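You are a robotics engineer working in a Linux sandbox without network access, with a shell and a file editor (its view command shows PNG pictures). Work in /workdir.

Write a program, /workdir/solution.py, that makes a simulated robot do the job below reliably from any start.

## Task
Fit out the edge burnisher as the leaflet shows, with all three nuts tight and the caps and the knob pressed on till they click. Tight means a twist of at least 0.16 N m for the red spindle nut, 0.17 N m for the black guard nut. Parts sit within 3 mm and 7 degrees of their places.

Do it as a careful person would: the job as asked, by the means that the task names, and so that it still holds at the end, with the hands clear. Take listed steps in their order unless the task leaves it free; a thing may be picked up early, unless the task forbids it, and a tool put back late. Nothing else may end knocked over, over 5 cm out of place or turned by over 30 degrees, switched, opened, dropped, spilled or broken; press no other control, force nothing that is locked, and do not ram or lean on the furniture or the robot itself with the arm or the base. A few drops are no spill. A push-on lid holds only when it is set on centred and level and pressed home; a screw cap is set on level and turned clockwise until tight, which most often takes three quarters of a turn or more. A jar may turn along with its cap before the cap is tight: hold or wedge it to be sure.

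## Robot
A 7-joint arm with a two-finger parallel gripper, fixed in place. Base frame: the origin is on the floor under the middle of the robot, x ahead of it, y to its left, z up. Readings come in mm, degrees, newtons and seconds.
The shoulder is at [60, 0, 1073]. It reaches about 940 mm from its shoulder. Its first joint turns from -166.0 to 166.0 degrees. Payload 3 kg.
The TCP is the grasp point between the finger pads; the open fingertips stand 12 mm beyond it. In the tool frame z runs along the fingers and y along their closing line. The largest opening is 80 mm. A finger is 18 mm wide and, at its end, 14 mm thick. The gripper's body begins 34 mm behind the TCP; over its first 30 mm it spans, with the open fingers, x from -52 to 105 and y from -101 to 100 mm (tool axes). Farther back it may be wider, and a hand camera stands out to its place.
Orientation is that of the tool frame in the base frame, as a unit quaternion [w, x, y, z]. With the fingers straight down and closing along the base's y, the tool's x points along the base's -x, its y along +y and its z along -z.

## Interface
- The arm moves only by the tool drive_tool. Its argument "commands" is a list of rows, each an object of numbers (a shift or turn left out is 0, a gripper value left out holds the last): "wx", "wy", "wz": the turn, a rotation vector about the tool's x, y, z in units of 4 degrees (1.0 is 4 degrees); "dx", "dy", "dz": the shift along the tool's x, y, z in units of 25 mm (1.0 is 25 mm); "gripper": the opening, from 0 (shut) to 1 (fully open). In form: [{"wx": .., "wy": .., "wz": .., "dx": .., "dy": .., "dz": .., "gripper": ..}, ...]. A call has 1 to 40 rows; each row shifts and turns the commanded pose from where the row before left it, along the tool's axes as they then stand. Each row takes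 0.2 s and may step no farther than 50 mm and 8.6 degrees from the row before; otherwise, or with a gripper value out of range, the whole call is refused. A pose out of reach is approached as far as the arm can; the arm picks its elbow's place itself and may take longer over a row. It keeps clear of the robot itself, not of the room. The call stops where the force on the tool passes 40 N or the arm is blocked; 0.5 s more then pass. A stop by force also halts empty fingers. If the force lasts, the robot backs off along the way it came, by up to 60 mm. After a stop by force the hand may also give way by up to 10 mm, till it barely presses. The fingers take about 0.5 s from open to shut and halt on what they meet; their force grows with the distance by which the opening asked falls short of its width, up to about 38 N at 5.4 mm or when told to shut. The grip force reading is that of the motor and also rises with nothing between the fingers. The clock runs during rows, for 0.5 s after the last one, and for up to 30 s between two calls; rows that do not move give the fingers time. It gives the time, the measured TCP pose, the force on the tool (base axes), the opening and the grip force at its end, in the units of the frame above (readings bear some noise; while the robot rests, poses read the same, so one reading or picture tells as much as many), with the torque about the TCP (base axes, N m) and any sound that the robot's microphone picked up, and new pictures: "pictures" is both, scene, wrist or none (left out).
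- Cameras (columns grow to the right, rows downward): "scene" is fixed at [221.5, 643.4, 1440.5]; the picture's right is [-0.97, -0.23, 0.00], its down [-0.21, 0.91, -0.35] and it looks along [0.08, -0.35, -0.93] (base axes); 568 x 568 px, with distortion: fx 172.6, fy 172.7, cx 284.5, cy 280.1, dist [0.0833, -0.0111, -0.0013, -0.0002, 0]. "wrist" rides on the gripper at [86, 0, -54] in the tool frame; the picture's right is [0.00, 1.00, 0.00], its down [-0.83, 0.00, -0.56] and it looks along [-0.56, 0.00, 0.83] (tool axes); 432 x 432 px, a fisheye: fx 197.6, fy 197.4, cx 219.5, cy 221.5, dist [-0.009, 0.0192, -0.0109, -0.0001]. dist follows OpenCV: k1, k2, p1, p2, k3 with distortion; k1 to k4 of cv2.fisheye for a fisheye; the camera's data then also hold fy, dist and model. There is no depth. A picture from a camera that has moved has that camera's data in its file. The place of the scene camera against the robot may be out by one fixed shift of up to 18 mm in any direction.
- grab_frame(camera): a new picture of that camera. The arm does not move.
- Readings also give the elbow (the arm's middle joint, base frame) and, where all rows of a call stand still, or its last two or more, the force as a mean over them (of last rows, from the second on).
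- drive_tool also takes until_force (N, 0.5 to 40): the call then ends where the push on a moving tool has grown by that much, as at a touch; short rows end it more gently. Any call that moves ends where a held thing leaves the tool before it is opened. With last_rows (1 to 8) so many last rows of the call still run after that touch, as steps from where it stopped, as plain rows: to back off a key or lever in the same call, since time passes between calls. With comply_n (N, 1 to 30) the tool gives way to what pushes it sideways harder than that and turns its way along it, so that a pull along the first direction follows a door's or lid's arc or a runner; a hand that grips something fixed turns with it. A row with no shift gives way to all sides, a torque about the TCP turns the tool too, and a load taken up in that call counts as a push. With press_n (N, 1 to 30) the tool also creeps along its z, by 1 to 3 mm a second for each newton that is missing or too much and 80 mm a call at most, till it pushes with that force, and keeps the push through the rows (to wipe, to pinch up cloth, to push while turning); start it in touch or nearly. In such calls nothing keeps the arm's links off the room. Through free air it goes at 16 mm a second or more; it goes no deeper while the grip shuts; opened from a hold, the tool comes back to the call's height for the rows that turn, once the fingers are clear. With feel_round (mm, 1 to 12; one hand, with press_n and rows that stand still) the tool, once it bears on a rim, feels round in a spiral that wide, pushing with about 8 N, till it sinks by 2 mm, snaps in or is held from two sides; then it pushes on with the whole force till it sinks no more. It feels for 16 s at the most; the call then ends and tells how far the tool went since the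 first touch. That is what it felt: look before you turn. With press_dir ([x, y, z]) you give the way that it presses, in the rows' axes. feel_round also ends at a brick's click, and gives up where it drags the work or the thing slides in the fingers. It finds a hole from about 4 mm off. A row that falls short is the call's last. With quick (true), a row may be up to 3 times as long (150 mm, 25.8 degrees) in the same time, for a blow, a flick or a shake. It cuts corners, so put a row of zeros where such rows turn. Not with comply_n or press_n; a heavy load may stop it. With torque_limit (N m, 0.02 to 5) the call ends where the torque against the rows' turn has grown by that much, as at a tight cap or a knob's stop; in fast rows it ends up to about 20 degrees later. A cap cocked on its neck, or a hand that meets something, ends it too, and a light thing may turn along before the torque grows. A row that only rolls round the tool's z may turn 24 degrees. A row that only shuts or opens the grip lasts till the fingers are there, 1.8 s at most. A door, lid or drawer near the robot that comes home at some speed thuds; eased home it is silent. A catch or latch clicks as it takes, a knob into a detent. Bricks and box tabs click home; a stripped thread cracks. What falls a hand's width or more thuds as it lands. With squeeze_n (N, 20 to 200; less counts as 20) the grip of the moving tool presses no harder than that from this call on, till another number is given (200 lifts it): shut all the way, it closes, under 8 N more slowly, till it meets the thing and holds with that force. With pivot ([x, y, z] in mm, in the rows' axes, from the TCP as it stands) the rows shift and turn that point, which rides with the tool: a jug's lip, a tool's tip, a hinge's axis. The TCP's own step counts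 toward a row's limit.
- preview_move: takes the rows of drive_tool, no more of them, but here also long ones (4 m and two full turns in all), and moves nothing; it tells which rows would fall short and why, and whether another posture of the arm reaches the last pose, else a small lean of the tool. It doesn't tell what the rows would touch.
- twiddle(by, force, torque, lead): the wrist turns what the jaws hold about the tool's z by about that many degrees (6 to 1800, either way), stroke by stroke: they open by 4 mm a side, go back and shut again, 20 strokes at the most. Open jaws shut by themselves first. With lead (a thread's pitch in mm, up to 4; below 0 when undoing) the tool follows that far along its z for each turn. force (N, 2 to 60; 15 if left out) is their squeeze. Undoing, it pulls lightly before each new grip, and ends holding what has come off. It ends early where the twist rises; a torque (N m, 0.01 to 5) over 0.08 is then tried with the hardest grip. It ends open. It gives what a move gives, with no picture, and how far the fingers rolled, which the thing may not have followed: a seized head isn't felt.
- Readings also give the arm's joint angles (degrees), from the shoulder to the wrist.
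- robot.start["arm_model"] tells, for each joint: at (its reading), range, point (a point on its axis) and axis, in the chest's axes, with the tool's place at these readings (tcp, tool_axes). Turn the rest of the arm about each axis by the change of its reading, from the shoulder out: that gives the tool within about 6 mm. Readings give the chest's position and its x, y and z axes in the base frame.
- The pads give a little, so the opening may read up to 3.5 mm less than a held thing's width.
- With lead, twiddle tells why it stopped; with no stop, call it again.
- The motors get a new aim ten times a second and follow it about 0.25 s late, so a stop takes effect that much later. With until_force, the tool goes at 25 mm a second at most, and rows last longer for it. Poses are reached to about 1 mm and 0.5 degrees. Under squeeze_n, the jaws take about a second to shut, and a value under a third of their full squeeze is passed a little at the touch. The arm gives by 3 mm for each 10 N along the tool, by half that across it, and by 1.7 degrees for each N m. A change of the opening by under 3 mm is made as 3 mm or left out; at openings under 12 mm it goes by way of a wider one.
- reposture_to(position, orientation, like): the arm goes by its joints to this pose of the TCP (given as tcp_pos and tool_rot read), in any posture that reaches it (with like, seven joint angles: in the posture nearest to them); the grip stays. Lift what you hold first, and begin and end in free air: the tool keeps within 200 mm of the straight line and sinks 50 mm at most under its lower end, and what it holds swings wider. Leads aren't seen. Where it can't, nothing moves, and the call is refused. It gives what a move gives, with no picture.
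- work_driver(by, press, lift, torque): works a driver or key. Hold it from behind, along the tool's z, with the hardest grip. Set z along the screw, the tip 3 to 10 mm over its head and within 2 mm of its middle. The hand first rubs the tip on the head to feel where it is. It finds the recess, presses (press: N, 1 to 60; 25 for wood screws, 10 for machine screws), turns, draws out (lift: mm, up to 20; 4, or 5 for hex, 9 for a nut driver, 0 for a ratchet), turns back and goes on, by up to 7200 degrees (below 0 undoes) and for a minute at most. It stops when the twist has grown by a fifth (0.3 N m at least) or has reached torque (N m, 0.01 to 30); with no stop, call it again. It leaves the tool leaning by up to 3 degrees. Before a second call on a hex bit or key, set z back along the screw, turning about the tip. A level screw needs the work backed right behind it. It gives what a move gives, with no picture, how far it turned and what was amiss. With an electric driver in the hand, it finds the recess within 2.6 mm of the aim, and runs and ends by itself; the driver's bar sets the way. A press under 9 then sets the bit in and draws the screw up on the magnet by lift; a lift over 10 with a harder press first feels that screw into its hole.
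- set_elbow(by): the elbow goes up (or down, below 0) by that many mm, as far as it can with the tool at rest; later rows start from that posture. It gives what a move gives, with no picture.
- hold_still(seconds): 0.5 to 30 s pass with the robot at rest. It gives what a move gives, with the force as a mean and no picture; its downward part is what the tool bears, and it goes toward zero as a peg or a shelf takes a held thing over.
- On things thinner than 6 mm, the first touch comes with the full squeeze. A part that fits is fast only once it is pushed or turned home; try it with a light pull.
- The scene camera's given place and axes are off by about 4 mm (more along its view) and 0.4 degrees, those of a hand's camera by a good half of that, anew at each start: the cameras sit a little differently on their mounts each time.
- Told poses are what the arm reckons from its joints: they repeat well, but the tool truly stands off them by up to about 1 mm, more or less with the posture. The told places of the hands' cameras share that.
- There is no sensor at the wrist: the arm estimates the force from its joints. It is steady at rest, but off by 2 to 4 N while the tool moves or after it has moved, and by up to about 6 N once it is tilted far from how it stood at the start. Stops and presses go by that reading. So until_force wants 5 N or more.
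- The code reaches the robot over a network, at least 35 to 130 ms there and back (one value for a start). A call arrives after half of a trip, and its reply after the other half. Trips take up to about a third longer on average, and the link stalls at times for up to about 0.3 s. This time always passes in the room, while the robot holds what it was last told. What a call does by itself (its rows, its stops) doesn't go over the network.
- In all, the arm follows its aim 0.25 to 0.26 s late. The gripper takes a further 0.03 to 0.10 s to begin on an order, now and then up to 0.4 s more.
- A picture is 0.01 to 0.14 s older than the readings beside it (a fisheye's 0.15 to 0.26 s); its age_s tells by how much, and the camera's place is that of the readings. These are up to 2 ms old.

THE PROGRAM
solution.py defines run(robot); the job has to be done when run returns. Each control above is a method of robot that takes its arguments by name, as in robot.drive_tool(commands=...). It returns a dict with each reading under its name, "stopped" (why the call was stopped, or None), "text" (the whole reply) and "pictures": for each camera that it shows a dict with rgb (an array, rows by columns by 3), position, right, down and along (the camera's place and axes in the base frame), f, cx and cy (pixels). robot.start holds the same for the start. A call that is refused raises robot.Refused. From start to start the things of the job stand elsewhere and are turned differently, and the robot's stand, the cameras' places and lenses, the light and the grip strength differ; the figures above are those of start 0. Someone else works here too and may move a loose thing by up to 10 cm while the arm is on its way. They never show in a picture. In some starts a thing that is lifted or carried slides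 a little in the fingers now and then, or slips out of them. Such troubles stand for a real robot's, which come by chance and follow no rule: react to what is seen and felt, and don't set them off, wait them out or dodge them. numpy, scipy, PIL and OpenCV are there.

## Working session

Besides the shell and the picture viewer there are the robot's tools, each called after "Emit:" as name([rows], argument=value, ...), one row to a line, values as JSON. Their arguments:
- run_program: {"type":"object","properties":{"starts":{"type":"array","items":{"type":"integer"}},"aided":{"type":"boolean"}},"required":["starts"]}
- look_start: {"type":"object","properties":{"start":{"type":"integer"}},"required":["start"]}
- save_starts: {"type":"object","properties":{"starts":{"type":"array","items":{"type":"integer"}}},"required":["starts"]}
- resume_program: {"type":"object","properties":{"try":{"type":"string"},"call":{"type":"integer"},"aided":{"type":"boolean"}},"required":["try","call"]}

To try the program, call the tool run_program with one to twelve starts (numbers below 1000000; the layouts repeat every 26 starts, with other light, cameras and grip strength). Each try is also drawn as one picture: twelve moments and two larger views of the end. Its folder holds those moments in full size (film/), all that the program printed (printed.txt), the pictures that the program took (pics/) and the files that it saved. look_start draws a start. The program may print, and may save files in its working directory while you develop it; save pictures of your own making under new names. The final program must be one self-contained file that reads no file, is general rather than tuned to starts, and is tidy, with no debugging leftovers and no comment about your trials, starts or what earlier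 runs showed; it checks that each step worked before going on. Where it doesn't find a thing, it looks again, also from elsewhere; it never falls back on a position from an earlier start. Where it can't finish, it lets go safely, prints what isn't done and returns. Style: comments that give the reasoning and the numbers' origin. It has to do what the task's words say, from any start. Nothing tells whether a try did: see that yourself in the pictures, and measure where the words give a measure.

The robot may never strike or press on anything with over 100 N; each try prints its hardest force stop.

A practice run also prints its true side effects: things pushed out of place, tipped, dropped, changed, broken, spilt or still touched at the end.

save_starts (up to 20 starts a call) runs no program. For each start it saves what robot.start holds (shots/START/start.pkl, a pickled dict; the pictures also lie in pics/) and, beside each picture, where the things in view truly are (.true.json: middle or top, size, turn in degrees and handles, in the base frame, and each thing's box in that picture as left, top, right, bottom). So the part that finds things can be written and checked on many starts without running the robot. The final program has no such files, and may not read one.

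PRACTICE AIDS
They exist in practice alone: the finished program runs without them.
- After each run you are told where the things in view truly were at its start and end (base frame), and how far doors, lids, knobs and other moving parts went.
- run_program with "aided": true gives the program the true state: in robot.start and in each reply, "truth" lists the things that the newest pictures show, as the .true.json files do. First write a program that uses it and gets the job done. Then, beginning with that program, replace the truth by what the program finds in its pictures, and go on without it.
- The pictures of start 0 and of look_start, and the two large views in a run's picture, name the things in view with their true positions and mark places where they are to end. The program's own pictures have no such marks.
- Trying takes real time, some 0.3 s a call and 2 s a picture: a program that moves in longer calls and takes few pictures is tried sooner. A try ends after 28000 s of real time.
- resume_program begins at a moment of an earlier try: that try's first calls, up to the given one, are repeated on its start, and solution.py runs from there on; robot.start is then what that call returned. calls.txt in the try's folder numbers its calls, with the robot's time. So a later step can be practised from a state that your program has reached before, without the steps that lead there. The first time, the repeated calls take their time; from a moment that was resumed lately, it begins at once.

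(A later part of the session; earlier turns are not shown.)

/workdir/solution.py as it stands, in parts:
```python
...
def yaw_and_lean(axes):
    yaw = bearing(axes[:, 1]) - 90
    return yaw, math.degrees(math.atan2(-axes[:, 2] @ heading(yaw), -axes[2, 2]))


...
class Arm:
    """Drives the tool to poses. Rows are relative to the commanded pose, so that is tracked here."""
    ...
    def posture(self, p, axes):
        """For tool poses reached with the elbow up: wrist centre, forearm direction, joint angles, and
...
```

Emit:
run_program(starts=[0,1,3,4,5,6,7,8,9,10,11,13], aided=true)

```text
start 0: the program ran to its end; ended at 452 s after 249 calls; force stops 0; side effects: none; picture: runs/023_start0/film.png
truly, at the start (base frame, mm): steel drive collar middle [521.0, 209.0, 745.0], turned -31.0 degrees; white felt wheel middle [315.0, 477.0, 748.0], turned 31.0 degrees; brass wheel spacer middle [150.0, 783.0, 745.0], turned -28.0 degrees; dark wide-groove wheel middle [400.0, 409.0, 751.0], turned 95.0 degrees; pale three-groove wheel middle [213.0, 500.0, 751.0], turned -117.0 degrees; black top flange middle [380.0, 313.0, 744.0], turned 64.0 degrees; grey dust pan middle [442.0, 687.0, 757.0], turned -47.0 degrees; yellow guard middle [776.0, 376.0, 786.0], turned -41.0 degrees; steel guide axle middle [867.0, 169.0, 773.0], turned -64.0 degrees; white guide spool middle [634.0, 589.0, 756.0], turned -153.0 degrees; steel guide axle middle [642.0, 18.0, 773.0], turned -50.0 degrees; white guide spool middle [595.0, 252.0, 756.0], turned -173.0 degrees; brass wax socket middle [708.0, 20.0, 758.0], turned 76.0 degrees; orange wax stick middle [672.0, 188.0, 766.0], turned 105.0 degrees; red spindle nut middle [300.0, 573.0, 747.0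], turned 13.0 degrees; black guard nut middle [864.0, 77.0, 747.0], turned -113.0 degrees
truly, at the end (base frame, mm): steel drive collar middle [521.0, 209.0, 745.0], turned -31.0 degrees; white felt wheel middle [315.0, 477.0, 748.0], turned 31.0 degrees; brass wheel spacer middle [150.0, 783.0, 745.0], turned -28.0 degrees; dark wide-groove wheel middle [400.0, 409.0, 751.0], turned 95.0 degrees; pale three-groove wheel middle [213.0, 500.0, 751.0], turned -117.0 degrees; black top flange middle [380.0, 313.0, 744.0], turned 64.0 degrees; grey dust pan middle [442.0, 687.0, 757.0], turned -47.0 degrees; yellow guard middle [776.0, 376.0, 786.0], turned -41.0 degrees; steel guide axle middle [867.0, 169.0, 773.0], turned -64.0 degrees; white guide spool middle [634.0, 589.0, 756.0], turned -153.0 degrees; steel guide axle middle [642.0, 18.0, 773.0], turned -50.0 degrees; white guide spool middle [595.0, 252.0, 756.0], turned -173.0 degrees; brass wax socket middle [708.0, 20.0, 758.0], turned 76.0 degrees; orange wax stick middle [672.0, 188.0, 766.0], turned 105.0 degrees; red spindle nut middle [300.0, 573.0, 747.0], turned 13.0 degrees; blue axle cap middle [410.0, 276.0, 746.0], turned 175.0 degrees
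gave up dust pan

start 1: the program ran to its end; ended at 1885 s after 954 calls; force stops 0; side effects: none; picture: runs/023_start1/film.png
truly, at the start (base frame, mm): steel drive collar middle [453.0, 457.0, 745.0], turned -10.0 degrees; white felt wheel middle [387.0, 356.0, 748.0], turned 62.0 degrees; brass wheel spacer middle [414.0, 635.0, 745.0], turned 96.0 degrees; dark wide-groove wheel middle [379.0, 559.0, 751.0], turned -151.0 degrees; pale three-groove wheel middle [429.0, 767.0, 751.0], turned -160.0 degrees; black top flange middle [645.0, 429.0, 744.0], turned 49.0 degrees; grey dust pan middle [528.0, 624.0, 757.0], turned -12.0 degrees; yellow guard middle [733.0, -18.0, 786.0], turned -127.0 degrees; steel guide axle middle [340.0, 274.0, 773.0], turned 93.0 degrees; white guide spool middle [603.0, -161.0, 756.0], turned 15.0 degrees; steel guide axle middle [471.0, -116.0, 773.0], turned -104.0 degrees; white guide spool middle [432.0, 50.0, 756.0], turned -121.0 degrees; brass wax socket middle [626.0, -77.0, 758.0], turned 126.0 degrees; orange wax stick middle [341.0, 77.0, 766.0], turned 45.0 degrees; red spindle nut middle [700.0, 577.0, 747.0], turned 95.0 degrees; blue axle cap middle [615.0, 47.0, 746.0], turned -43.0 degrees
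truly, at the end (base frame, mm): white felt wheel middle [553.0, 250.0, 818.0], turned 111.0 degrees; dark wide-groove wheel middle [553.0, 250.0, 847.0], turned 169.0 degrees; pale three-groove wheel middle [553.0, 250.0, 869.0], turned 30.0 degrees; black top flange middle [553.0, 250.0, 884.0], turned 29.0 degrees; grey dust pan middle [506.0, 251.0, 765.0], turned -90.0 degrees; yellow guard middle [603.0, 251.0, 846.0], turned -89.0 degrees; white guide spool middle [506.0, 324.0, 824.0], turned 65.0 degrees; white guide spool middle [506.0, 174.0, 824.0], turned -81.0 degrees; brass wax socket middle [550.0, 374.0, 798.0], turned 155.0 degrees; orange wax stick middle [549.0, 374.0, 810.0], turned 65.0 degrees; red spindle nut middle [553.0, 250.0, 897.0], turned -55.0 degrees; blue axle cap middle [506.0, 325.0, 847.0], turned 108.0 degrees; black guard nut middle [603.0, 318.0, 811.0], turned -110.0 degrees; blue axle cap middle [506.0, 175.0, 847.0], turned -157.0 degrees; black guard nut middle [603.0, 182.0, 811.0], turned -83.0 degrees; grey speed knob middle [550.0, 126.0, 809.0], turned 141.0 degrees

start 3: the program ran to its end; ended at 1721 s after 820 calls; force stops 0; side effects: none; picture: runs/023_start3/film.png
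truly, at the start (base frame, mm): steel drive collar middle [780.0, 244.0, 745.0], turned 113.0 degrees; white felt wheel middle [468.0, 534.0, 748.0], turned -145.0 degrees; brass wheel spacer middle [536.0, 182.0, 745.0], turned -119.0 degrees; dark wide-groove wheel middle [523.0, 262.0, 751.0], turned 145.0 degrees; pale three-groove wheel middle [723.0, 569.0, 751.0], turned -154.0 degrees; black top flange middle [528.0, 352.0, 744.0], turned -40.0 degrees; grey dust pan middle [702.0, 400.0, 757.0], turned 96.0 degrees; yellow guard middle [847.0, -294.0, 786.0], turned 107.0 degrees; steel guide axle middle [607.0, -342.0, 773.0], turned -95.0 degrees; white guide spool middle [451.0, 77.0, 756.0], turned 9.0 degrees; steel guide axle middle [757.0, 135.0, 773.0], turned 42.0 degrees; white guide spool middle [489.0, -82.0, 756.0], turned 174.0 degrees; brass wax socket middle [445.0, -297.0, 758.0], turned -11.0 degrees; orange wax stick middle [791.0, 12.0, 766.0], turned -102.0 degrees; red spindle nut middle [549.0, 415.0, 747.0], turned 33.0 degrees; blue axle cap middle [506.0, 41.0, 746.0], turned 152.0 degrees
truly, at the end (base frame, mm): white felt wheel middle [653.0, 100.0, 818.0], turned 165.0 degrees; dark wide-groove wheel middle [653.0, 100.0, 847.0], turned -106.0 degrees; pale three-groove wheel middle [653.0, 100.0, 869.0], turned 36.0 degrees; black top flange middle [653.0, 100.0, 884.0], turned -70.0 degrees; grey dust pan middle [606.0, 99.0, 765.0], turned -90.0 degrees; yellow guard middle [703.0, 101.0, 846.0], turned -90.0 degrees; white guide spool middle [606.0, 175.0, 824.0], turned -81.0 degrees; white guide spool middle [606.0, 25.0, 824.0], turned -43.0 degrees; brass wax socket middle [650.0, 225.0, 798.0], turned 47.0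 degrees; orange wax stick middle [651.0, 225.0, 810.0], turned -43.0 degrees; red spindle nut middle [653.0, 100.0, 897.0], turned -1.0 degrees; blue axle cap middle [606.0, 25.0, 847.0], turned 143.0 degrees; black guard nut middle [703.0, 32.0, 811.0], turned 175.0 degrees; blue axle cap middle [606.0, 175.0, 847.0], turned 167.0 degrees; black guard nut middle [703.0, 168.0, 811.0], turned 21.0 degrees; grey speed knob middle [650.0, -24.0, 809.0], turned 49.0 degrees

start 4: the program ran to its end; ended at 1703 s after 812 calls; force stops 0; side effects: none; picture: runs/023_start4/film.png
truly, at the start (base frame, mm): steel drive collar middle [468.0, 160.0, 745.0], turned -151.0 degrees; white felt wheel middle [460.0, 370.0, 748.0], turned 122.0 degrees; brass wheel spacer middle [515.0, 484.0, 745.0], turned 173.0 degrees; dark wide-groove wheel middle [646.0, 342.0, 751.0], turned 169.0 degrees; pale three-groove wheel middle [560.0, 333.0, 751.0], turned 27.0 degrees; black top flange middle [464.0, -18.0, 744.0], turned 124.0 degrees; grey dust pan middle [736.0, 458.0, 757.0], turned -73.0 degrees; yellow guard middle [756.0, -199.0, 786.0], turned 173.0 degrees; steel guide axle middle [397.0, -357.0, 773.0], turned 135.0 degrees; white guide spool middle [767.0, 86.0, 756.0], turned 48.0 degrees; steel guide axle middle [548.0, -257.0, 773.0], turned 150.0 degrees; white guide spool middle [726.0, -71.0, 756.0], turned 125.0 degrees; brass wax socket middle [419.0, 231.0, 758.0], turned 57.0 degrees; orange wax stick middle [556.0, -385.0, 766.0], turned 43.0 degrees; red spindle nut middle [784.0, 301.0, 747.0], turned 84.0 degrees; black guard nut middle [775.0, -135.0, 747.0], turned -135.0 degrees
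truly, at the end (base frame, mm): white felt wheel middle [603.0, 100.0, 818.0], turned 87.0 degrees; dark wide-groove wheel middle [603.0, 100.0, 847.0], turned 169.0 degrees; pale three-groove wheel middle [603.0, 100.0, 869.0], turned 135.0 degrees; black top flange middle [603.0, 100.0, 884.0], turned -176.0 degrees; grey dust pan middle [556.0, 100.0, 765.0], turned -90.0 degrees; yellow guard middle [653.0, 100.0, 846.0], turned -90.0 degrees; white guide spool middle [556.0, 175.0, 824.0], turned 108.0 degrees; white guide spool middle [556.0, 25.0, 824.0], turned -157.0 degrees; brass wax socket middle [600.0, 224.0, 798.0], turned 46.0 degrees; orange wax stick middle [600.0, 224.0, 810.0], turned 103.0 degrees; red spindle nut middle [603.0, 100.0, 897.0], turned 137.0 degrees; blue axle cap middle [556.0, 175.0, 847.0], turned -159.0 degrees; black guard nut middle [653.0, 168.0, 811.0], turned 109.0 degrees; blue axle cap middle [556.0, 25.0, 847.0], turned -90.0 degrees; black guard nut middle [653.0, 32.0, 811.0], turned -19.0 degrees; grey speed knob middle [600.0, -24.0, 809.0], turned -12.0 degrees

start 5: the program ran to its end; ended at 1703 s after 822 calls; force stops 0; side effects: none; picture: runs/023_start5/film.png
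truly, at the start (base frame, mm): steel drive collar middle [275.0, 364.0, 745.0], turned 161.0 degrees; white felt wheel middle [299.0, 511.0, 748.0], turned 144.0 degrees; brass wheel spacer middle [144.0, 641.0, 745.0], turned 16.0 degrees; dark wide-groove wheel middle [555.0, 544.0, 751.0], turned -8.0 degrees; pale three-groove wheel middle [268.0, 832.0, 751.0], turned -24.0 degrees; black top flange middle [323.0, 429.0, 744.0], turned -1.0 degrees; grey dust pan middle [376.0, 696.0, 757.0], turned 96.0 degrees; yellow guard middle [829.0, 150.0, 786.0], turned 129.0 degrees; steel guide axle middle [621.0, 498.0, 773.0], turned 147.0 degrees; white guide spool middle [375.0, 250.0, 756.0], turned 43.0 degrees; steel guide axle middle [571.0, 245.0, 773.0], turned 20.0 degrees; white guide spool middle [663.0, 467.0, 756.0], turned 67.0 degrees; brass wax socket middle [335.0, 566.0, 758.0], turned -131.0 degrees; orange wax stick middle [701.0, 110.0, 766.0], turned -100.0 degrees; red spindle nut middle [203.0, 543.0, 747.0], turned -48.0 degrees; black guard nut middle [561.0, 183.0, 747.0], turned 3.0 degrees
truly, at the end (base frame, mm): white felt wheel middle [497.0, 426.0, 818.0], turned 44.0 degrees; dark wide-groove wheel middle [497.0, 426.0, 847.0], turned 32.0 degrees; pale three-groove wheel middle [497.0, 426.0, 869.0], turned 162.0 degrees; black top flange middle [497.0, 426.0, 884.0], turned -111.0 degrees; grey dust pan middle [464.0, 394.0, 765.0], turned -45.0 degrees; yellow guard middle [532.0, 462.0, 846.0], turned -45.0 degrees; white guide spool middle [517.0, 340.0, 824.0], turned 96.0 degrees; white guide spool middle [411.0, 447.0, 824.0], turned -14.0 degrees; brass wax socket middle [407.0, 512.0, 798.0], turned -130.0 degrees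; orange wax stick middle [407.0, 512.0, 810.0], turned -49.0 degrees; red spindle nut middle [497.0, 426.0, 897.0], turned -82.0 degrees; blue axle cap middle [517.0, 340.0, 847.0], turned 157.0 degrees; black guard nut middle [581.0, 414.0, 811.0], turned -21.0 degrees; blue axle cap middle [411.0, 446.0, 847.0], turned 17.0 degrees; black guard nut middle [484.0, 510.0, 811.0], turned -61.0 degrees; grey speed knob middle [583.0, 337.0, 809.0], turned -13.0 degrees

start 6: the program ran to its end; ended at 1752 s after 872 calls; force stops 0; side effects: none; picture: runs/023_start6/film.png
truly, at the start (base frame, mm): steel drive collar middle [99.0, 670.0, 745.0], turned -86.0 degrees; white felt wheel middle [-29.0, 820.0, 748.0], turned 83.0 degrees; brass wheel spacer middle [226.0, 662.0, 745.0], turned -144.0 degrees; dark wide-groove wheel middle [83.0, 510.0, 751.0], turned -134.0 degrees; pale three-groove wheel middle [267.0, 793.0, 751.0], turned 17.0 degrees; black top flange middle [191.0, 483.0, 744.0], turned -96.0 degrees; grey dust pan middle [173.0, 851.0, 757.0], turned -33.0 degrees; yellow guard middle [474.0, 604.0, 786.0], turned -51.0 degrees; steel guide axle middle [417.0, 265.0, 773.0], turned 79.0 degrees; white guide spool middle [244.0, 411.0, 756.0], turned 24.0 degrees; steel guide axle middle [713.0, 514.0, 773.0], turned -33.0 degrees; white guide spool middle [496.0, 137.0, 756.0], turned -41.0 degrees; brass wax socket middle [401.0, 155.0, 758.0], turned 85.0 degrees; orange wax stick middle [649.0, 357.0, 766.0], turned 174.0 degrees; red spindle nut middle [295.0, 715.0, 747.0], turned 12.0 degrees; blue axle cap middle [579.0, -1.0, 746.0], turned -176.0 degrees
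truly, at the end (base frame, mm): white felt wheel middle [356.0, 497.0, 818.0], turned -68.0 degrees; dark wide-groove wheel middle [356.0, 497.0, 847.0], turned -164.0 degrees; pale three-groove wheel middle [356.0, 497.0, 869.0], turned -105.0 degrees; black top flange middle [356.0, 497.0, 884.0], turned 164.0 degrees; grey dust pan middle [323.0, 464.0, 765.0], turned -45.0 degrees; yellow guard middle [391.0, 533.0, 846.0], turned -44.0 degrees; white guide spool middle [269.0, 517.0, 824.0], turned 91.0 degrees; white guide spool middle [376.0, 411.0, 824.0], turned 26.0 degrees; brass wax socket middle [266.0, 583.0, 798.0], turned 135.0 degrees; orange wax stick middle [266.0, 583.0, 810.0], turned -146.0 degrees; red spindle nut middle [356.0, 497.0, 897.0], turned -18.0 degrees; blue axle cap middle [376.0, 411.0, 847.0], turned -128.0 degrees; black guard nut middle [343.0, 581.0, 811.0], turned -93.0 degrees; blue axle cap middle [269.0, 517.0, 847.0], turned -48.0 degrees; black guard nut middle [439.0, 484.0, 811.0], turned 105.0 degrees; grey speed knob middle [441.0, 408.0, 810.0], turned -100.0 degrees

start 7: the program ran to its end; ended at 1601 s after 784 calls; force stops 0; side effects: none; picture: runs/023_start7/film.png
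truly, at the start (base frame, mm): steel drive collar middle [462.0, 241.0, 745.0], turned 5.0 degrees; white felt wheel middle [40.0, 717.0, 748.0], turned 162.0 degrees; brass wheel spacer middle [179.0, 472.0, 745.0], turned -117.0 degrees; dark wide-groove wheel middle [450.0, 699.0, 751.0], turned -92.0 degrees; pale three-groove wheel middle [140.0, 697.0, 751.0], turned 169.0 degrees; black top flange middle [343.0, 726.0, 744.0], turned 94.0 degrees; grey dust pan middle [202.0, 553.0, 757.0], turned 42.0 degrees; yellow guard middle [690.0, 441.0, 786.0], turned 163.0 degrees; steel guide axle middle [600.0, 225.0, 780.0], turned -152.0 degrees; white guide spool middle [568.0, 143.0, 756.0], turned 77.0 degrees; steel guide axle middle [833.0, 317.0, 773.0], turned -15.0 degrees; white guide spool middle [502.0, 287.0, 756.0], turned -56.0 degrees; brass wax socket middle [257.0, 382.0, 758.0], turned -59.0 degrees; orange wax stick middle [691.0, 310.0, 766.0], turned -54.0 degrees; red spindle nut middle [567.0, 541.0, 747.0], turned 68.0 degrees; blue axle cap middle [770.0, 164.0, 746.0], turned 170.0 degrees
truly, at the end (base frame, mm): white felt wheel middle [462.0, 462.0, 818.0], turned 114.0 degrees; dark wide-groove wheel middle [462.0, 462.0, 847.0], turned -28.0 degrees; pale three-groove wheel middle [461.0, 462.0, 869.0], turned 129.0 degrees; black top flange middle [462.0, 462.0, 884.0], turned 74.0 degrees; grey dust pan middle [429.0, 429.0, 765.0], turned -45.0 degrees; yellow guard middle [497.0, 497.0, 846.0], turned -45.0 degrees; white guide spool middle [375.0, 482.0, 824.0], turned 23.0 degrees; white guide spool middle [482.0, 376.0, 824.0], turned -46.0 degrees; brass wax socket middle [371.0, 547.0, 798.0], turned -59.0 degrees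; orange wax stick middle [371.0, 547.0, 810.0], turned -24.0 degrees; red spindle nut middle [462.0, 462.0, 897.0], turned 102.0 degrees; blue axle cap middle [376.0, 481.0, 847.0], turned -122.0 degrees; black guard nut middle [449.0, 545.0, 811.0], turned 3.0 degrees; blue axle cap middle [482.0, 376.0, 847.0], turned 132.0 degrees; black guard nut middle [545.0, 449.0, 811.0], turned -3.0 degrees; grey speed knob middle [547.0, 372.0, 809.0], turned -56.0 degrees

start 8: the program ran to its end; ended at 1562 s after 775 calls; force stops 0; side effects: none; picture: runs/023_start8/film.png
truly, at the start (base frame, mm): steel drive collar middle [56.0, 486.0, 745.0], turned -146.0 degrees; white felt wheel middle [-1.0, 624.0, 748.0], turned 162.0 degrees; brass wheel spacer middle [142.0, 777.0, 745.0], turned 151.0 degrees; dark wide-groove wheel middle [150.0, 633.0, 751.0], turned 65.0 degrees; pale three-groove wheel middle [238.0, 506.0, 751.0], turned -19.0 degrees; black top flange middle [280.0, 335.0, 744.0], turned -138.0 degrees; grey dust pan middle [384.0, 668.0, 757.0], turned 33.0 degrees; yellow guard middle [711.0, -27.0, 786.0], turned -56.0 degrees; steel guide axle middle [346.0, 336.0, 773.0], turned 77.0 degrees; white guide spool middle [615.0, 454.0, 756.0], turned 28.0 degrees; steel guide axle middle [789.0, 264.0, 773.0], turned -135.0 degrees; white guide spool middle [363.0, 253.0, 756.0], turned 38.0 degrees; brass wax socket middle [703.0, 260.0, 758.0], turned -151.0 degrees; orange wax stick middle [607.0, 306.0, 766.0], turned -21.0 degrees; red spindle nut middle [232.0, 404.0, 747.0], turned -149.0 degrees; blue axle cap middle [801.0, 191.0, 746.0], turned 151.0 degrees
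truly, at the end (base frame, mm): white felt wheel middle [462.0, 391.0, 818.0], turned 100.0 degrees; dark wide-groove wheel middle [461.0, 391.0, 847.0], turned 24.0 degrees; pale three-groove wheel middle [462.0, 391.0, 869.0], turned -129.0 degrees; black top flange middle [462.0, 391.0, 884.0], turned -128.0 degrees; grey dust pan middle [429.0, 358.0, 765.0], turned -45.0 degrees; yellow guard middle [497.0, 427.0, 846.0], turned -45.0 degrees; white guide spool middle [376.0, 411.0, 824.0], turned 5.0 degrees; white guide spool middle [482.0, 305.0, 824.0], turned 99.0 degrees; brass wax socket middle [372.0, 477.0, 798.0], turned -109.0 degrees; orange wax stick middle [371.0, 478.0, 810.0], turned -51.0 degrees; red spindle nut middle [462.0, 391.0, 897.0], turned 157.0 degrees; blue axle cap middle [375.0, 411.0, 847.0], turned -137.0 degrees; black guard nut middle [449.0, 474.0, 811.0], turned 139.0 degrees; blue axle cap middle [482.0, 305.0, 847.0], turned -43.0 degrees; black guard nut middle [545.0, 378.0, 811.0], turned -63.0 degrees; grey speed knob middle [547.0, 301.0, 809.0], turned -155.0 degrees

start 9: the program ran to its end; ended at 956 s after 488 calls; force stops 0; side effects: none; picture: runs/023_start9/film.png
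truly, at the start (base frame, mm): steel drive collar middle [394.0, 513.0, 745.0], turned -89.0 degrees; white felt wheel middle [159.0, 605.0, 748.0], turned 149.0 degrees; brass wheel spacer middle [303.0, 368.0, 745.0], turned -59.0 degrees; dark wide-groove wheel middle [313.0, 466.0, 751.0], turned -38.0 degrees; pale three-groove wheel middle [209.0, 433.0, 751.0], turned -38.0 degrees; black top flange middle [216.0, 519.0, 744.0], turned -93.0 degrees; grey dust pan middle [553.0, 573.0, 757.0], turned 112.0 degrees; yellow guard middle [939.0, 93.0, 786.0], turned 49.0 degrees; steel guide axle middle [490.0, 282.0, 773.0], turned 158.0 degrees; white guide spool middle [857.0, -28.0, 756.0], turned -89.0 degrees; steel guide axle middle [809.0, 61.0, 773.0], turned -2.0 degrees; white guide spool middle [770.0, 354.0, 756.0], turned 121.0 degrees; brass wax socket middle [618.0, 114.0, 758.0], turned 72.0 degrees; orange wax stick middle [838.0, 92.0, 766.0], turned 8.0 degrees; red spindle nut middle [359.0, 610.0, 747.0], turned -9.0 degrees; black guard nut middle [799.0, 245.0, 747.0], turned 161.0 degrees
truly, at the end (base frame, mm): white felt wheel middle [568.0, 355.0, 818.0], turned 111.0 degrees; dark wide-groove wheel middle [568.0, 356.0, 847.0], turned -57.0 degrees; pale three-groove wheel middle [567.0, 356.0, 869.0], turned -68.0 degrees; black top flange middle [568.0, 356.0, 884.0], turned -123.0 degrees; grey dust pan middle [534.0, 323.0, 765.0], turned -45.0 degrees; yellow guard middle [939.0, 93.0, 786.0], turned 49.0 degrees; steel guide axle middle [383.0, 341.0, 773.0], turned -164.0 degrees; white guide spool middle [857.0, -28.0, 756.0], turned -89.0 degrees; steel guide axle middle [809.0, 61.0, 773.0], turned -2.0 degrees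; white guide spool middle [770.0, 354.0, 756.0], turned 121.0 degrees; brass wax socket middle [618.0, 114.0, 758.0], turned 72.0 degrees; orange wax stick middle [838.0, 92.0, 766.0], turned 8.0 degrees; red spindle nut middle [568.0, 356.0, 897.0], turned -24.0 degrees; blue axle cap middle [542.0, 213.0, 746.0], turned 165.0 degrees; black guard nut middle [799.0, 245.0, 747.0], turned 161.0 degrees; grey speed knob middle [683.0, -4.0, 748.0], turned -110.0 degrees
gave up guard

start 10: the program ran to its end; ended at 1668 s after 860 calls; force stops 0; side effects: none; picture: runs/023_start10/film.png
truly, at the start (base frame, mm): steel drive collar middle [315.0, 636.0, 745.0], turned -115.0 degrees; white felt wheel middle [8.0, 759.0, 748.0], turned -104.0 degrees; brass wheel spacer middle [201.0, 605.0, 745.0], turned -178.0 degrees; dark wide-groove wheel middle [462.0, 358.0, 751.0], turned -155.0 degrees; pale three-groove wheel middle [380.0, 753.0, 751.0], turned 9.0 degrees; black top flange middle [105.0, 718.0, 744.0], turned -166.0 degrees; grey dust pan middle [247.0, 783.0, 757.0], turned -38.0 degrees; yellow guard middle [884.0, 332.0, 786.0], turned 97.0 degrees; steel guide axle middle [776.0, 267.0, 773.0], turned -146.0 degrees; white guide spool middle [538.0, 158.0, 756.0], turned -90.0 degrees; steel guide axle middle [675.0, 170.0, 773.0], turned 41.0 degrees; white guide spool middle [732.0, 330.0, 756.0], turned 29.0 degrees; brass wax socket middle [598.0, 268.0, 758.0], turned -159.0 degrees; orange wax stick middle [780.0, 13.0, 766.0], turned -150.0 degrees; red spindle nut middle [178.0, 546.0, 747.0], turned 108.0 degrees; blue axle cap middle [398.0, 306.0, 746.0], turned 80.0 degrees
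truly, at the end (base frame, mm): white felt wheel middle [497.0, 497.0, 818.0], turned -133.0 degrees; dark wide-groove wheel middle [497.0, 497.0, 847.0], turned -117.0 degrees; pale three-groove wheel middle [497.0, 497.0, 869.0], turned -116.0 degrees; black top flange middle [497.0, 497.0, 884.0], turned 154.0 degrees; grey dust pan middle [465.0, 464.0, 765.0], turned -45.0 degrees; yellow guard middle [532.0, 533.0, 846.0], turned -45.0 degrees; white guide spool middle [517.0, 411.0, 824.0], turned -20.0 degrees; white guide spool middle [411.0, 516.0, 824.0], turned -51.0 degrees; brass wax socket middle [407.0, 583.0, 798.0], turned -129.0 degrees; orange wax stick middle [407.0, 583.0, 810.0], turned -89.0 degrees; red spindle nut middle [497.0, 497.0, 897.0], turned 81.0 degrees; blue axle cap middle [517.0, 411.0, 847.0], turned 80.0 degrees; black guard nut middle [581.0, 484.0, 811.0], turned 131.0 degrees; blue axle cap middle [411.0, 516.0, 847.0], turned -175.0 degrees; black guard nut middle [484.0, 581.0, 811.0], turned -43.0 degrees; grey speed knob middle [583.0, 407.0, 809.0], turned 89.0 degrees

start 11: the program ran to its end; ended at 482 s after 257 calls; force stops 0; side effects: none; picture: runs/023_start11/film.png
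truly, at the start (base frame, mm): steel drive collar middle [361.0, 367.0, 745.0], turned -8.0 degrees; white felt wheel middle [152.0, 605.0, 748.0], turned 73.0 degrees; brass wheel spacer middle [303.0, 402.0, 745.0], turned 87.0 degrees; dark wide-groove wheel middle [452.0, 686.0, 751.0], turned 174.0 degrees; pale three-groove wheel middle [111.0, 792.0, 751.0], turned -112.0 degrees; black top flange middle [561.0, 541.0, 744.0], turned 45.0 degrees; grey dust pan middle [315.0, 615.0, 757.0], turned 156.0 degrees; yellow guard middle [510.0, 211.0, 786.0], turned -49.0 degrees; steel guide axle middle [616.0, 41.0, 773.0], turned -110.0 degrees; white guide spool middle [435.0, 315.0, 756.0], turned 165.0 degrees; steel guide axle middle [619.0, 221.0, 773.0], turned -53.0 degrees; white guide spool middle [693.0, 389.0, 756.0], turned -155.0 degrees; brass wax socket middle [745.0, 168.0, 758.0], turned -175.0 degrees; orange wax stick middle [805.0, 112.0, 766.0], turned -122.0 degrees; red spindle nut middle [218.0, 557.0, 747.0], turned -59.0 degrees; blue axle cap middle [461.0, 157.0, 746.0], turned 178.0 degrees
truly, at the end (base frame, mm): steel drive collar middle [361.0, 367.0, 745.0], turned -8.0 degrees; white felt wheel middle [152.0, 605.0, 748.0], turned 73.0 degrees; brass wheel spacer middle [303.0, 402.0, 745.0], turned 87.0 degrees; dark wide-groove wheel middle [452.0, 686.0, 751.0], turned 174.0 degrees; pale three-groove wheel middle [111.0, 792.0, 751.0], turned -112.0 degrees; black top flange middle [561.0, 541.0, 744.0], turned 45.0 degrees; grey dust pan middle [315.0, 615.0, 757.0], turned 156.0 degrees; yellow guard middle [510.0, 211.0, 786.0], turned -49.0 degrees; steel guide axle middle [616.0, 41.0, 773.0], turned -110.0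 degrees; white guide spool middle [435.0, 315.0, 756.0], turned 165.0 degrees; steel guide axle middle [619.0, 221.0, 773.0], turned -53.0 degrees; white guide spool middle [693.0, 389.0, 756.0], turned -155.0 degrees; brass wax socket middle [745.0, 168.0, 758.0], turned -175.0 degrees; orange wax stick middle [805.0, 112.0, 766.0], turned -122.0 degrees; red spindle nut middle [218.0, 557.0, 747.0], turned -59.0 degrees; blue axle cap middle [461.0, 157.0, 746.0], turned 178.0 degrees
gave up dust pan

start 13: the program ran to its end; ended at 1842 s after 923 calls; force stops 0; side effects: none; picture: runs/023_start13/film.png
truly, at the start (base frame, mm): steel drive collar middle [393.0, 386.0, 745.0], turned -39.0 degrees; white felt wheel middle [395.0, 682.0, 748.0], turned -58.0 degrees; brass wheel spacer middle [344.0, 496.0, 745.0], turned 126.0 degrees; dark wide-groove wheel middle [103.0, 715.0, 751.0], turned -63.0 degrees; pale three-groove wheel middle [175.0, 828.0, 751.0], turned 128.0 degrees; black top flange middle [300.0, 536.0, 744.0], turned 50.0 degrees; grey dust pan middle [186.0, 601.0, 757.0], turned 179.0 degrees; yellow guard middle [820.0, 462.0, 786.0], turned -139.0 degrees; steel guide axle middle [780.0, 306.0, 773.0], turned 130.0 degrees; white guide spool middle [432.0, 345.0, 756.0], turned -107.0 degrees; steel guide axle middle [544.0, 332.0, 773.0], turned 173.0 degrees; white guide spool middle [643.0, 95.0, 756.0], turned -143.0 degrees; brass wax socket middle [578.0, 185.0, 758.0], turned -154.0 degrees; orange wax stick middle [649.0, 235.0, 766.0], turned -173.0 degrees; red spindle nut middle [320.0, 399.0, 747.0], turned 168.0 degrees; blue axle cap middle [674.0, 27.0, 746.0], turned -78.0 degrees
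truly, at the end (base frame, mm): white felt wheel middle [497.0, 497.0, 818.0], turned -79.0 degrees; dark wide-groove wheel middle [497.0, 497.0, 847.0], turned -104.0 degrees; pale three-groove wheel middle [497.0, 497.0, 869.0], turned 136.0 degrees; black top flange middle [497.0, 497.0, 884.0], turned -10.0 degrees; grey dust pan middle [464.0, 465.0, 765.0], turned -45.0 degrees; yellow guard middle [532.0, 532.0, 846.0], turned -45.0 degrees; white guide spool middle [516.0, 411.0, 824.0], turned -8.0 degrees; white guide spool middle [411.0, 516.0, 824.0], turned 146.0 degrees; brass wax socket middle [407.0, 583.0, 798.0], turned -114.0 degrees; orange wax stick middle [407.0, 584.0, 810.0], turned -132.0 degrees; red spindle nut middle [497.0, 497.0, 897.0], turned 171.0 degrees; blue axle cap middle [517.0, 411.0, 847.0], turned -38.0 degrees; black guard nut middle [484.0, 581.0, 811.0], turned 154.0 degrees; blue axle cap middle [411.0, 516.0, 847.0], turned 130.0 degrees; black guard nut middle [581.0, 484.0, 811.0], turned -75.0 degrees; grey speed knob middle [583.0, 407.0, 809.0], turned -62.0 degrees
```

```bash
cd /workdir; for s in 0 1 3 4 5 6 7 8 9 10 11 13; do echo "-- $s"; grep -h 'TROUBLE\|NEW.*74[0-9]\.\|NEW.* 7[4-8][0-9]\] \|resurvey \|STOPPED drive\|heard: [^s]\|Trace' runs/023_start$s/log.txt | grep -v 'Counter()' | cut -c1-170 | head -7; done
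```

```text
-- 0
104 c59  STOPPED drive_tool stopped in row 14: the arm was blocked; the commanded pose is now the measured one
108 c59  TROUBLE dust pan: the hand met something over the guide spool
180 c101  STOPPED drive_tool stopped in row 14: the arm was blocked (hand on something outside); the commanded pose is now the measured one
183 c101  TROUBLE dust pan: the hand met something over the guide spool
254 c141  STOPPED drive_tool stopped in row 13: the arm was blocked; the commanded pose is now the measured one
257 c141  TROUBLE dust pan: the hand met something over the guide spool
330 c179  STOPPED drive_tool stopped in row 13: the arm was blocked (hand on something outside); the commanded pose is now the measured one
-- 1
156 c88  TROUBLE dust pan: the dust pan has slipped
164 c93  NEW grey dust pan [531 -290 782] [80 103 34] tcp [488 -290 1000]
202 c114  TROUBLE dust pan: the dust pan has slipped
1139 c524  STOPPED drive_tool stopped in row 13: the arm was blocked (forearm on something outside); the commanded pose is now the measured one
1142 c524  TROUBLE guard nut: the hand met something over the guard nut
1475 c683  TROUBLE guide axle: the guide axle is no longer where it was
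1558 c738  STOPPED drive_tool stopped in row 10: it sank and bears again, or is held from two sides; the commanded pose is now the measured one
-- 3
150 c77  NEW grey dust pan [523 100 771] [80 103 34] tcp [480 100 892]
184 c98  NEW steel drive collar [791 297 745] [36 36 10] tcp [778 243 840]
190 c100  TROUBLE drive collar: the fingers did not close on the drive collar
1520 c700  TROUBLE axle cap: the axle cap does not go on
1524 c703  NEW blue axle cap [510 -21 770] [16 16 13] tcp [510 -21 881]
1642 c771  STOPPED drive_tool stopped in row 10: it sank and bears again, or is held from two sides; the commanded pose is now the measured one
-- 4
160 c87  NEW grey dust pan [474 100 772] [80 103 34] tcp [447 103 975]
163 c88  TROUBLE dust pan: the dust pan has slipped
172 c93  NEW grey dust pan [461 -480 782] [80 103 34] tcp [420 -480 979]
1610 c754  STOPPED drive_tool stopped in row 9: it sank and bears again, or is held from two sides; the commanded pose is now the measured one
1654 c784  STOPPED drive_tool stopped in row 10: it sank and bears again, or is held from two sides; the commanded pose is now the measured one
-- 5
122 c67  NEW grey dust pan [407 335 772] [80 103 34] tcp [376 306 894]
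229 c136  NEW brass wheel spacer [75 661 745] [24 23 10] tcp [143 641 839]
234 c138  TROUBLE spacer: the fingers did not close on the spacer
-- 6
168 c95  NEW grey dust pan [264 407 774] [80 103 34] tcp [233 376 956]
170 c96  TROUBLE dust pan: the dust pan has slipped
472 c283  STOPPED drive_tool stopped in row 10: it sank and bears again, or is held from two sides; the commanded pose is now the measured one
1471 c684  STOPPED drive_tool stopped in row 10: it sank and bears again, or is held from two sides; the commanded pose is now the measured one
1666 c818  STOPPED drive_tool stopped in row 9: it sank and bears again, or is held from two sides; the commanded pose is now the measured one
-- 7
175 c95  heard: thud
296 c176  STOPPED drive_tool stopped in row 9: the held thing left the tool; the commanded pose is now the measured one
296 c176  heard: thud
298 c176  TROUBLE pale wheel: a move ended early: stopped in row 9: the held thing left the tool; the commanded pose is now the measured one
957 c424  twists [-0.05 -0.04 0.03 0.01 -0.02 -0.09 -0.06 -0.09 -0.01 -0.03 -0.14 -0.02 0.02 -0.06 -0.03 0.01 0.05 0.07 0.04 0.39 0.4 0.51 0.31] ['heard: thud', 'heard: t
1238 c550  twists [-0.02 0.03 -0.04 0.01 0.07 0 -0.01 0.08 0.08 -0.01 0.08 0.04 0.03 -0.03 -0.02 -0.03 0.04 0 0.01 0 0.34 0.39 0.24 0.12] ['heard: thud', 'heard: thud']
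1257 c565  TROUBLE guide axle: the guide axle has slipped
-- 8
160 c93  NEW grey dust pan [370 299 771] [80 103 34] tcp [348 277 952]
212 c123  heard: thud
422 c263  STOPPED drive_tool stopped in row 10: it sank and bears again, or is held from two sides; the commanded pose is now the measured one
912 c425  twists [-0.02 -0.03 0 -0.01 -0.01 -0.02 -0.09 -0.01 0.04 -0.01 -0.02 -0.04 0.01 0.06 0 -0.03 0.04 -0.02 -0.03 0.27 0.4 0.32 0.45] ['heard: thud']
1191 c545  twists [0.04 0.05 0.02 -0.03 -0.03 0.11 0 -0.01 0 -0.02 -0.02 -0.04 -0.04 0.01 -0.02 0.02 0 0 0 0.09 0.32 0.35 0.37 0.35] ['heard: thud']
1480 c722  STOPPED drive_tool stopped in row 10: it sank and bears again, or is held from two sides; the commanded pose is now the measured one
-- 9
139 c81  NEW grey dust pan [478 265 772] [80 103 34] tcp [448 236 956]
170 c97  TROUBLE drive collar: the hand met something over the drive collar
626 c294  TROUBLE guard: the hand met something over the guard
697 c336  TROUBLE guard: the hand met something over the guard
765 c374  TROUBLE guard: the hand met something over the guard
837 c414  TROUBLE guard: the hand met something over the guard
912 c456  TROUBLE guard: the hand met something over the guard
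-- 10
370 c230  STOPPED drive_tool stopped in row 10: it sank and bears again, or is held from two sides; the commanded pose is now the measured one
-- 11
113 c65  STOPPED drive_tool stopped in row 17: the arm was blocked (forearm on something outside); the commanded pose is now the measured one
117 c65  TROUBLE dust pan: the hand met something over the guard nut
190 c105  STOPPED drive_tool stopped in row 17: the arm was blocked (forearm on something outside); the commanded pose is now the measured one
194 c105  TROUBLE dust pan: the hand met something over the guard nut
268 c143  STOPPED drive_tool stopped in row 17: the arm was blocked; the commanded pose is now the measured one
272 c143  TROUBLE dust pan: the hand met something over the guard nut
350 c185  STOPPED drive_tool stopped in row 17: the arm was blocked; the commanded pose is now the measured one
-- 13
164 c89  NEW red spindle nut [346 334 747] [30 30 15] tcp [320 398 840]
169 c91  TROUBLE dust pan: the fingers did not close on the spindle nut
264 c139  NEW grey dust pan [405 405 772] [80 103 34] tcp [376 375 880]
1720 c847  TROUBLE speed knob: the speed knob has slipped
```

```bash
cd /workdir; cat > /tmp/t_exp.py <<'E'

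def run(robot):
    import pickle
    arm = Arm(robot); p, axes = arm.p, arm.axes; w, f, q, room = arm.posture(p, axes)
    print(p, np.round(yaw_and_lean(axes)), 'q', robot.start['joint angles'], 'model', q.round(), 'elbow', robot.start['elbow'], 'wrist', w.round(), f.round(2), robot.start['contact_force'])
    cv2.imwrite('scene.png', robot.grab_frame(camera='scene')['pictures']['scene']['rgb'][..., ::-1])
    pickle.dump({k: v for k, v in robot.start.items() if k != 'pictures'}, open('state.pkl', 'wb'))
E
cat src/[a-s]_*.py /tmp/t_exp.py > solution.py; cat dev/fk.py | head -20
```

```text
from lib import *
s=pickle.load(open('shots/0/start.pkl','rb')); M=s['arm_model']
def fk(q):
    R=np.eye(3); t=np.zeros(3)
    for i in range(7):
        r=Rotation.from_rotvec(np.array(M['axis'][i])*(q[i]-M['at'][i]),degrees=True).as_matrix(); p=np.array(M['point'][i])
        t=t+R@(p-r@p); R=R@r
    return R@np.array(M['tcp'])+t+s['chest position'], R@np.array(M['tool_axes']).T
class Rb: start=s
arm=Arm(Rb)
if __name__=='__main__':
    rng=np.random.default_rng(0); E=[]
    for i in range(300):
        p,A=arm.from_polar(rng.uniform(0,110),rng.uniform(260,890),rng.uniform(750,1000),rng.uniform(-110,200),rng.choice([0,0,-25,20,45]))
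        w,f,q,room=arm.posture(p,A)
        if room>0: p2,A2=fk(q); E.append([np.linalg.norm(p2-p),np.degrees(np.linalg.norm(Rotation.from_matrix(A.T@A2).as_rotvec())),*q])
    E=np.array(E); print(len(E),np.percentile(E[:,:2],[50,90,100],axis=0),E[:,2:].min(0).round(),E[:,2:].max(0).round())
```

Emit:
resume_program(try="023_start11", call=65, aided=true)

```text
start 11: the program ran to its end; ended at 117 s after 1 calls; force stops 0; side effects: none; picture: runs/024_start11/film.png
truly, at the start (base frame, mm): steel drive collar middle [361.0, 367.0, 745.0], turned -8.0 degrees; white felt wheel middle [152.0, 605.0, 748.0], turned 73.0 degrees; brass wheel spacer middle [303.0, 402.0, 745.0], turned 87.0 degrees; dark wide-groove wheel middle [452.0, 686.0, 751.0], turned 174.0 degrees; pale three-groove wheel middle [111.0, 792.0, 751.0], turned -112.0 degrees; black top flange middle [561.0, 541.0, 744.0], turned 45.0 degrees; grey dust pan middle [315.0, 615.0, 757.0], turned 156.0 degrees; yellow guard middle [510.0, 211.0, 786.0], turned -49.0 degrees; steel guide axle middle [616.0, 41.0, 773.0], turned -110.0 degrees; white guide spool middle [435.0, 315.0, 756.0], turned 165.0 degrees; steel guide axle middle [619.0, 221.0, 773.0], turned -53.0 degrees; white guide spool middle [693.0, 389.0, 756.0], turned -155.0 degrees; brass wax socket middle [745.0, 168.0, 758.0], turned -175.0 degrees; orange wax stick middle [805.0, 112.0, 766.0], turned -122.0 degrees; red spindle nut middle [218.0, 557.0, 747.0], turned -59.0 degrees; blue axle cap middle [461.0, 157.0, 746.0], turned 178.0 degrees
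truly, at the end (base frame, mm): steel drive collar middle [361.0, 367.0, 745.0], turned -8.0 degrees; white felt wheel middle [152.0, 605.0, 748.0], turned 73.0 degrees; brass wheel spacer middle [303.0, 402.0, 745.0], turned 87.0 degrees; dark wide-groove wheel middle [452.0, 686.0, 751.0], turned 174.0 degrees; pale three-groove wheel middle [111.0, 792.0, 751.0], turned -112.0 degrees; black top flange middle [561.0, 541.0, 744.0], turned 45.0 degrees; grey dust pan middle [315.0, 615.0, 757.0], turned 156.0 degrees; yellow guard middle [510.0, 211.0, 786.0], turned -49.0 degrees; steel guide axle middle [616.0, 41.0, 773.0], turned -110.0 degrees; steel guide axle middle [619.0, 221.0, 773.0], turned -53.0 degrees; white guide spool middle [693.0, 389.0, 756.0], turned -155.0 degrees; brass wax socket middle [745.0, 168.0, 758.0], turned -175.0 degrees; orange wax stick middle [805.0, 112.0, 766.0], turned -122.0 degrees; red spindle nut middle [218.0, 557.0, 747.0], turned -59.0 degrees; black guard nut middle [622.0, 507.0, 747.0], turned -145.0 degrees; blue axle cap middle [733.0, 293.0, 746.0], turned -137.0 degrees
[626.9 511.  771.9] [-145.   13.] q [41.3, 56.5, 1.0, 80.7, -4.4, 29.7, -169.7] model [  42.   56.    0.   81.   -2.   30. -172.] elbow [290.8, 205.0, 1179.1] wrist [526. 425. 954.] [ 0.5   0.46 -0.73] [-1.1, -0.4, 0.2]
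```

```bash
cd /workdir; grep -h 'look guard \|look drive' runs/023_start9/log.txt | cut -c1-150 | head -4; sed -n '290,294p;95,97p' runs/023_start9/calls.txt; echo; grep -h -B3 'TROUBLE' runs/023_start{1,4,6,7,13}/log.txt | grep -v '^--\|==\|STOPPED\|heard\| grip \|NEW\|height' | cut -c1-150; echo; grep -A16 '^14[6-9][0-9].*== axle cap' runs/023_start3/log.txt | grep -v TEXT | cut -c1-130 | head -24; grep -h ' press ' runs/023_start*/log.txt | awk '{print $4,$7,$8,$9}' | tr '\n' ';'
```

```text
163 c94 p009 look drive collar share 0.86 colour 0.59 moved [-0.59 -0.33 0 0 0 0] ERR [-0.6 0.6 -0.2]
231 c134 p010 look drive collar share 0.92 colour 0.68 moved [-0.22 -0.45 0 0 0 0] ERR [-0.5 -0.1 -0.2]
617 c289 p052 look guard share 0.57 colour 0.35 moved [-1.62 0.39 0 0.24 0 0] ERR [-1.4 0.9 0]
690 c333 p053 look guard share 0.62 colour 0.32 moved [-0.51 -0.03 0 -0.02 0 0] ERR [-0 0.2 0]
95 164.7 s drive_tool
96 166.3 s drive_tool
97 170.5 s drive_tool
290 619.6 s drive_tool
291 620.3 s drive_tool
292 621.7 s reposture_to
293 624.0 s drive_tool
294 625.9 s drive_tool

150 c85 p006 held 0.18 [41.85 0.04 -24.75 -90.01 0 -0.07] moved [0.05 0 0.11 -0.01 0 0.07] ERR [-0.5 -1 -0.1]
156 c88 p007 check 0.09 moved [0.02 -0 0.03 0.01 -0 0.03] w 23.50 ERR [-0.6 0.1 -0]
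156 c88  TROUBLE dust pan: the dust pan has slipped
193 c109 p011 held 0.17 [41.73 -0.05 -22.66 -90 0 0.23] moved [0.14 0 0.23 -0 0 0.23] ERR [-1 -0.4 -0.3]
202 c114 p012 check 0.02 moved [0.01 -0 0.01 -0.01 0 0.03] w 23.40 ERR [-0.7 -0.2 -0.4]
202 c114  TROUBLE dust pan: the dust pan has slipped
1136 c521 p073 look guard nut share 0.76 colour 0.11 moved [-0.23 0.18 0 0 0 0]
1142 c524  TROUBLE guard nut: the hand met something over the guard nut
1475 c683 p080 look guide axle share 0.20 colour 0.26 moved [-0.42 0.05 0 0 0 0] ERR [-0.6 -0.1 0]
1475 c683  TROUBLE guide axle: the guide axle is no longer where it was
163 c88 p007 check 0.03 moved [0.1 -0 0.11 -0.01 0.01 0.1] w 23.60 ERR [1.9 0.1 0.4]
163 c88  TROUBLE dust pan: the dust pan has slipped
170 c96 p011 check 0.01 moved [-0.01 0 -0.04 0 -0 -0.02] w 23.80 ERR [-0.3 -0.2 -1.2]
170 c96  TROUBLE dust pan: the dust pan has slipped
296 c175 p031 held 0.51 [0.04 0.48 -13.23 -170 -0.01 0.11] moved [0.07 0.47 -0 0 -0.01 0.06] ERR [-0.9 0.3 0.9]
298 c176  TROUBLE pale wheel: a move ended early: stopped in row 9: the held thing left the tool; the commanded pose is now the measured one
1253 c562 p070 held 0.16 [0.61 0.31 -49.97 -109.96 -0.04 -0.19] moved [0.15 0.33 0.11 0 -0.04 0.06] ERR [-0.9 -0.4 0]
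1257 c565 p071 check 0.08 moved [-0.04 0.14 -0.01 0 -0.01 0.03] w 7.80 ERR [-0.1 -0.4 0.1]
1257 c565  TROUBLE guide axle: the guide axle has slipped
160 c86 p008 look spindle nut share 0.76 colour 0.96 moved [-0.13 -0.05 0 0 0 0] ERR [-0.1 -1.2 0.6]
169 c91  TROUBLE dust pan: the fingers did not close on the spindle nut
1713 c844 p117 held 0.38 [-0.96 0.14 -17.5 -59.99 -0 -0.01] moved [-0 0.12 -0.07 0 -0 0.02]
1720 c847 p118 check 0.00 moved [-0.04 0.04 -0.05 0 -0.01 -0.02] w 26.80
1720 c847  TROUBLE speed knob: the speed knob has slipped

tcp_pos: 830.6] | contact_force:;20 41.13] ['heard: snap'];20 40.27] ['heard: snap'];tcp_pos: 816.4] | contact_force:;20 1.62] [] F;30 0.32] ['heard: snap'];tcp_pos: 814.3] | contact_force:;20 41.01] ['heard: snap'];20 40.92] [] F;30 40.12] ['heard: snap'];20 1.7] [] F;30 0.49] ['heard: snap'];20 40.93] ['heard: snap'];20 39.82] ['heard: snap'];20 1.87] [] F;30 -0.03] ['heard: snap'];20 41.72] ['heard: snap'];20 41.67] ['heard: snap'];20 -0.11] ['heard: snap'];20 40.93] ['heard: snap'];20 41.41] ['heard: snap'];20 0.46] ['heard: snap'];20 42.04] [] F;30 39.94] ['heard: snap'];20 41.24] ['heard: snap'];20 1.15] [] F;30 0.05] ['heard: snap'];20 41.14] ['heard: snap'];20 40.95] ['heard: snap'];20 -0.51] [] F;30 -0.61] [] F;30 -0.61] [] F;20 41.58] ['heard: snap'];20 41.03] ['heard: snap'];20 1.7] [] F;30 0.6] ['heard: snap'];20 41.32] ['heard: snap'];20 41.77] ['heard: snap'];20 0.5] ['heard: snap'];
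```

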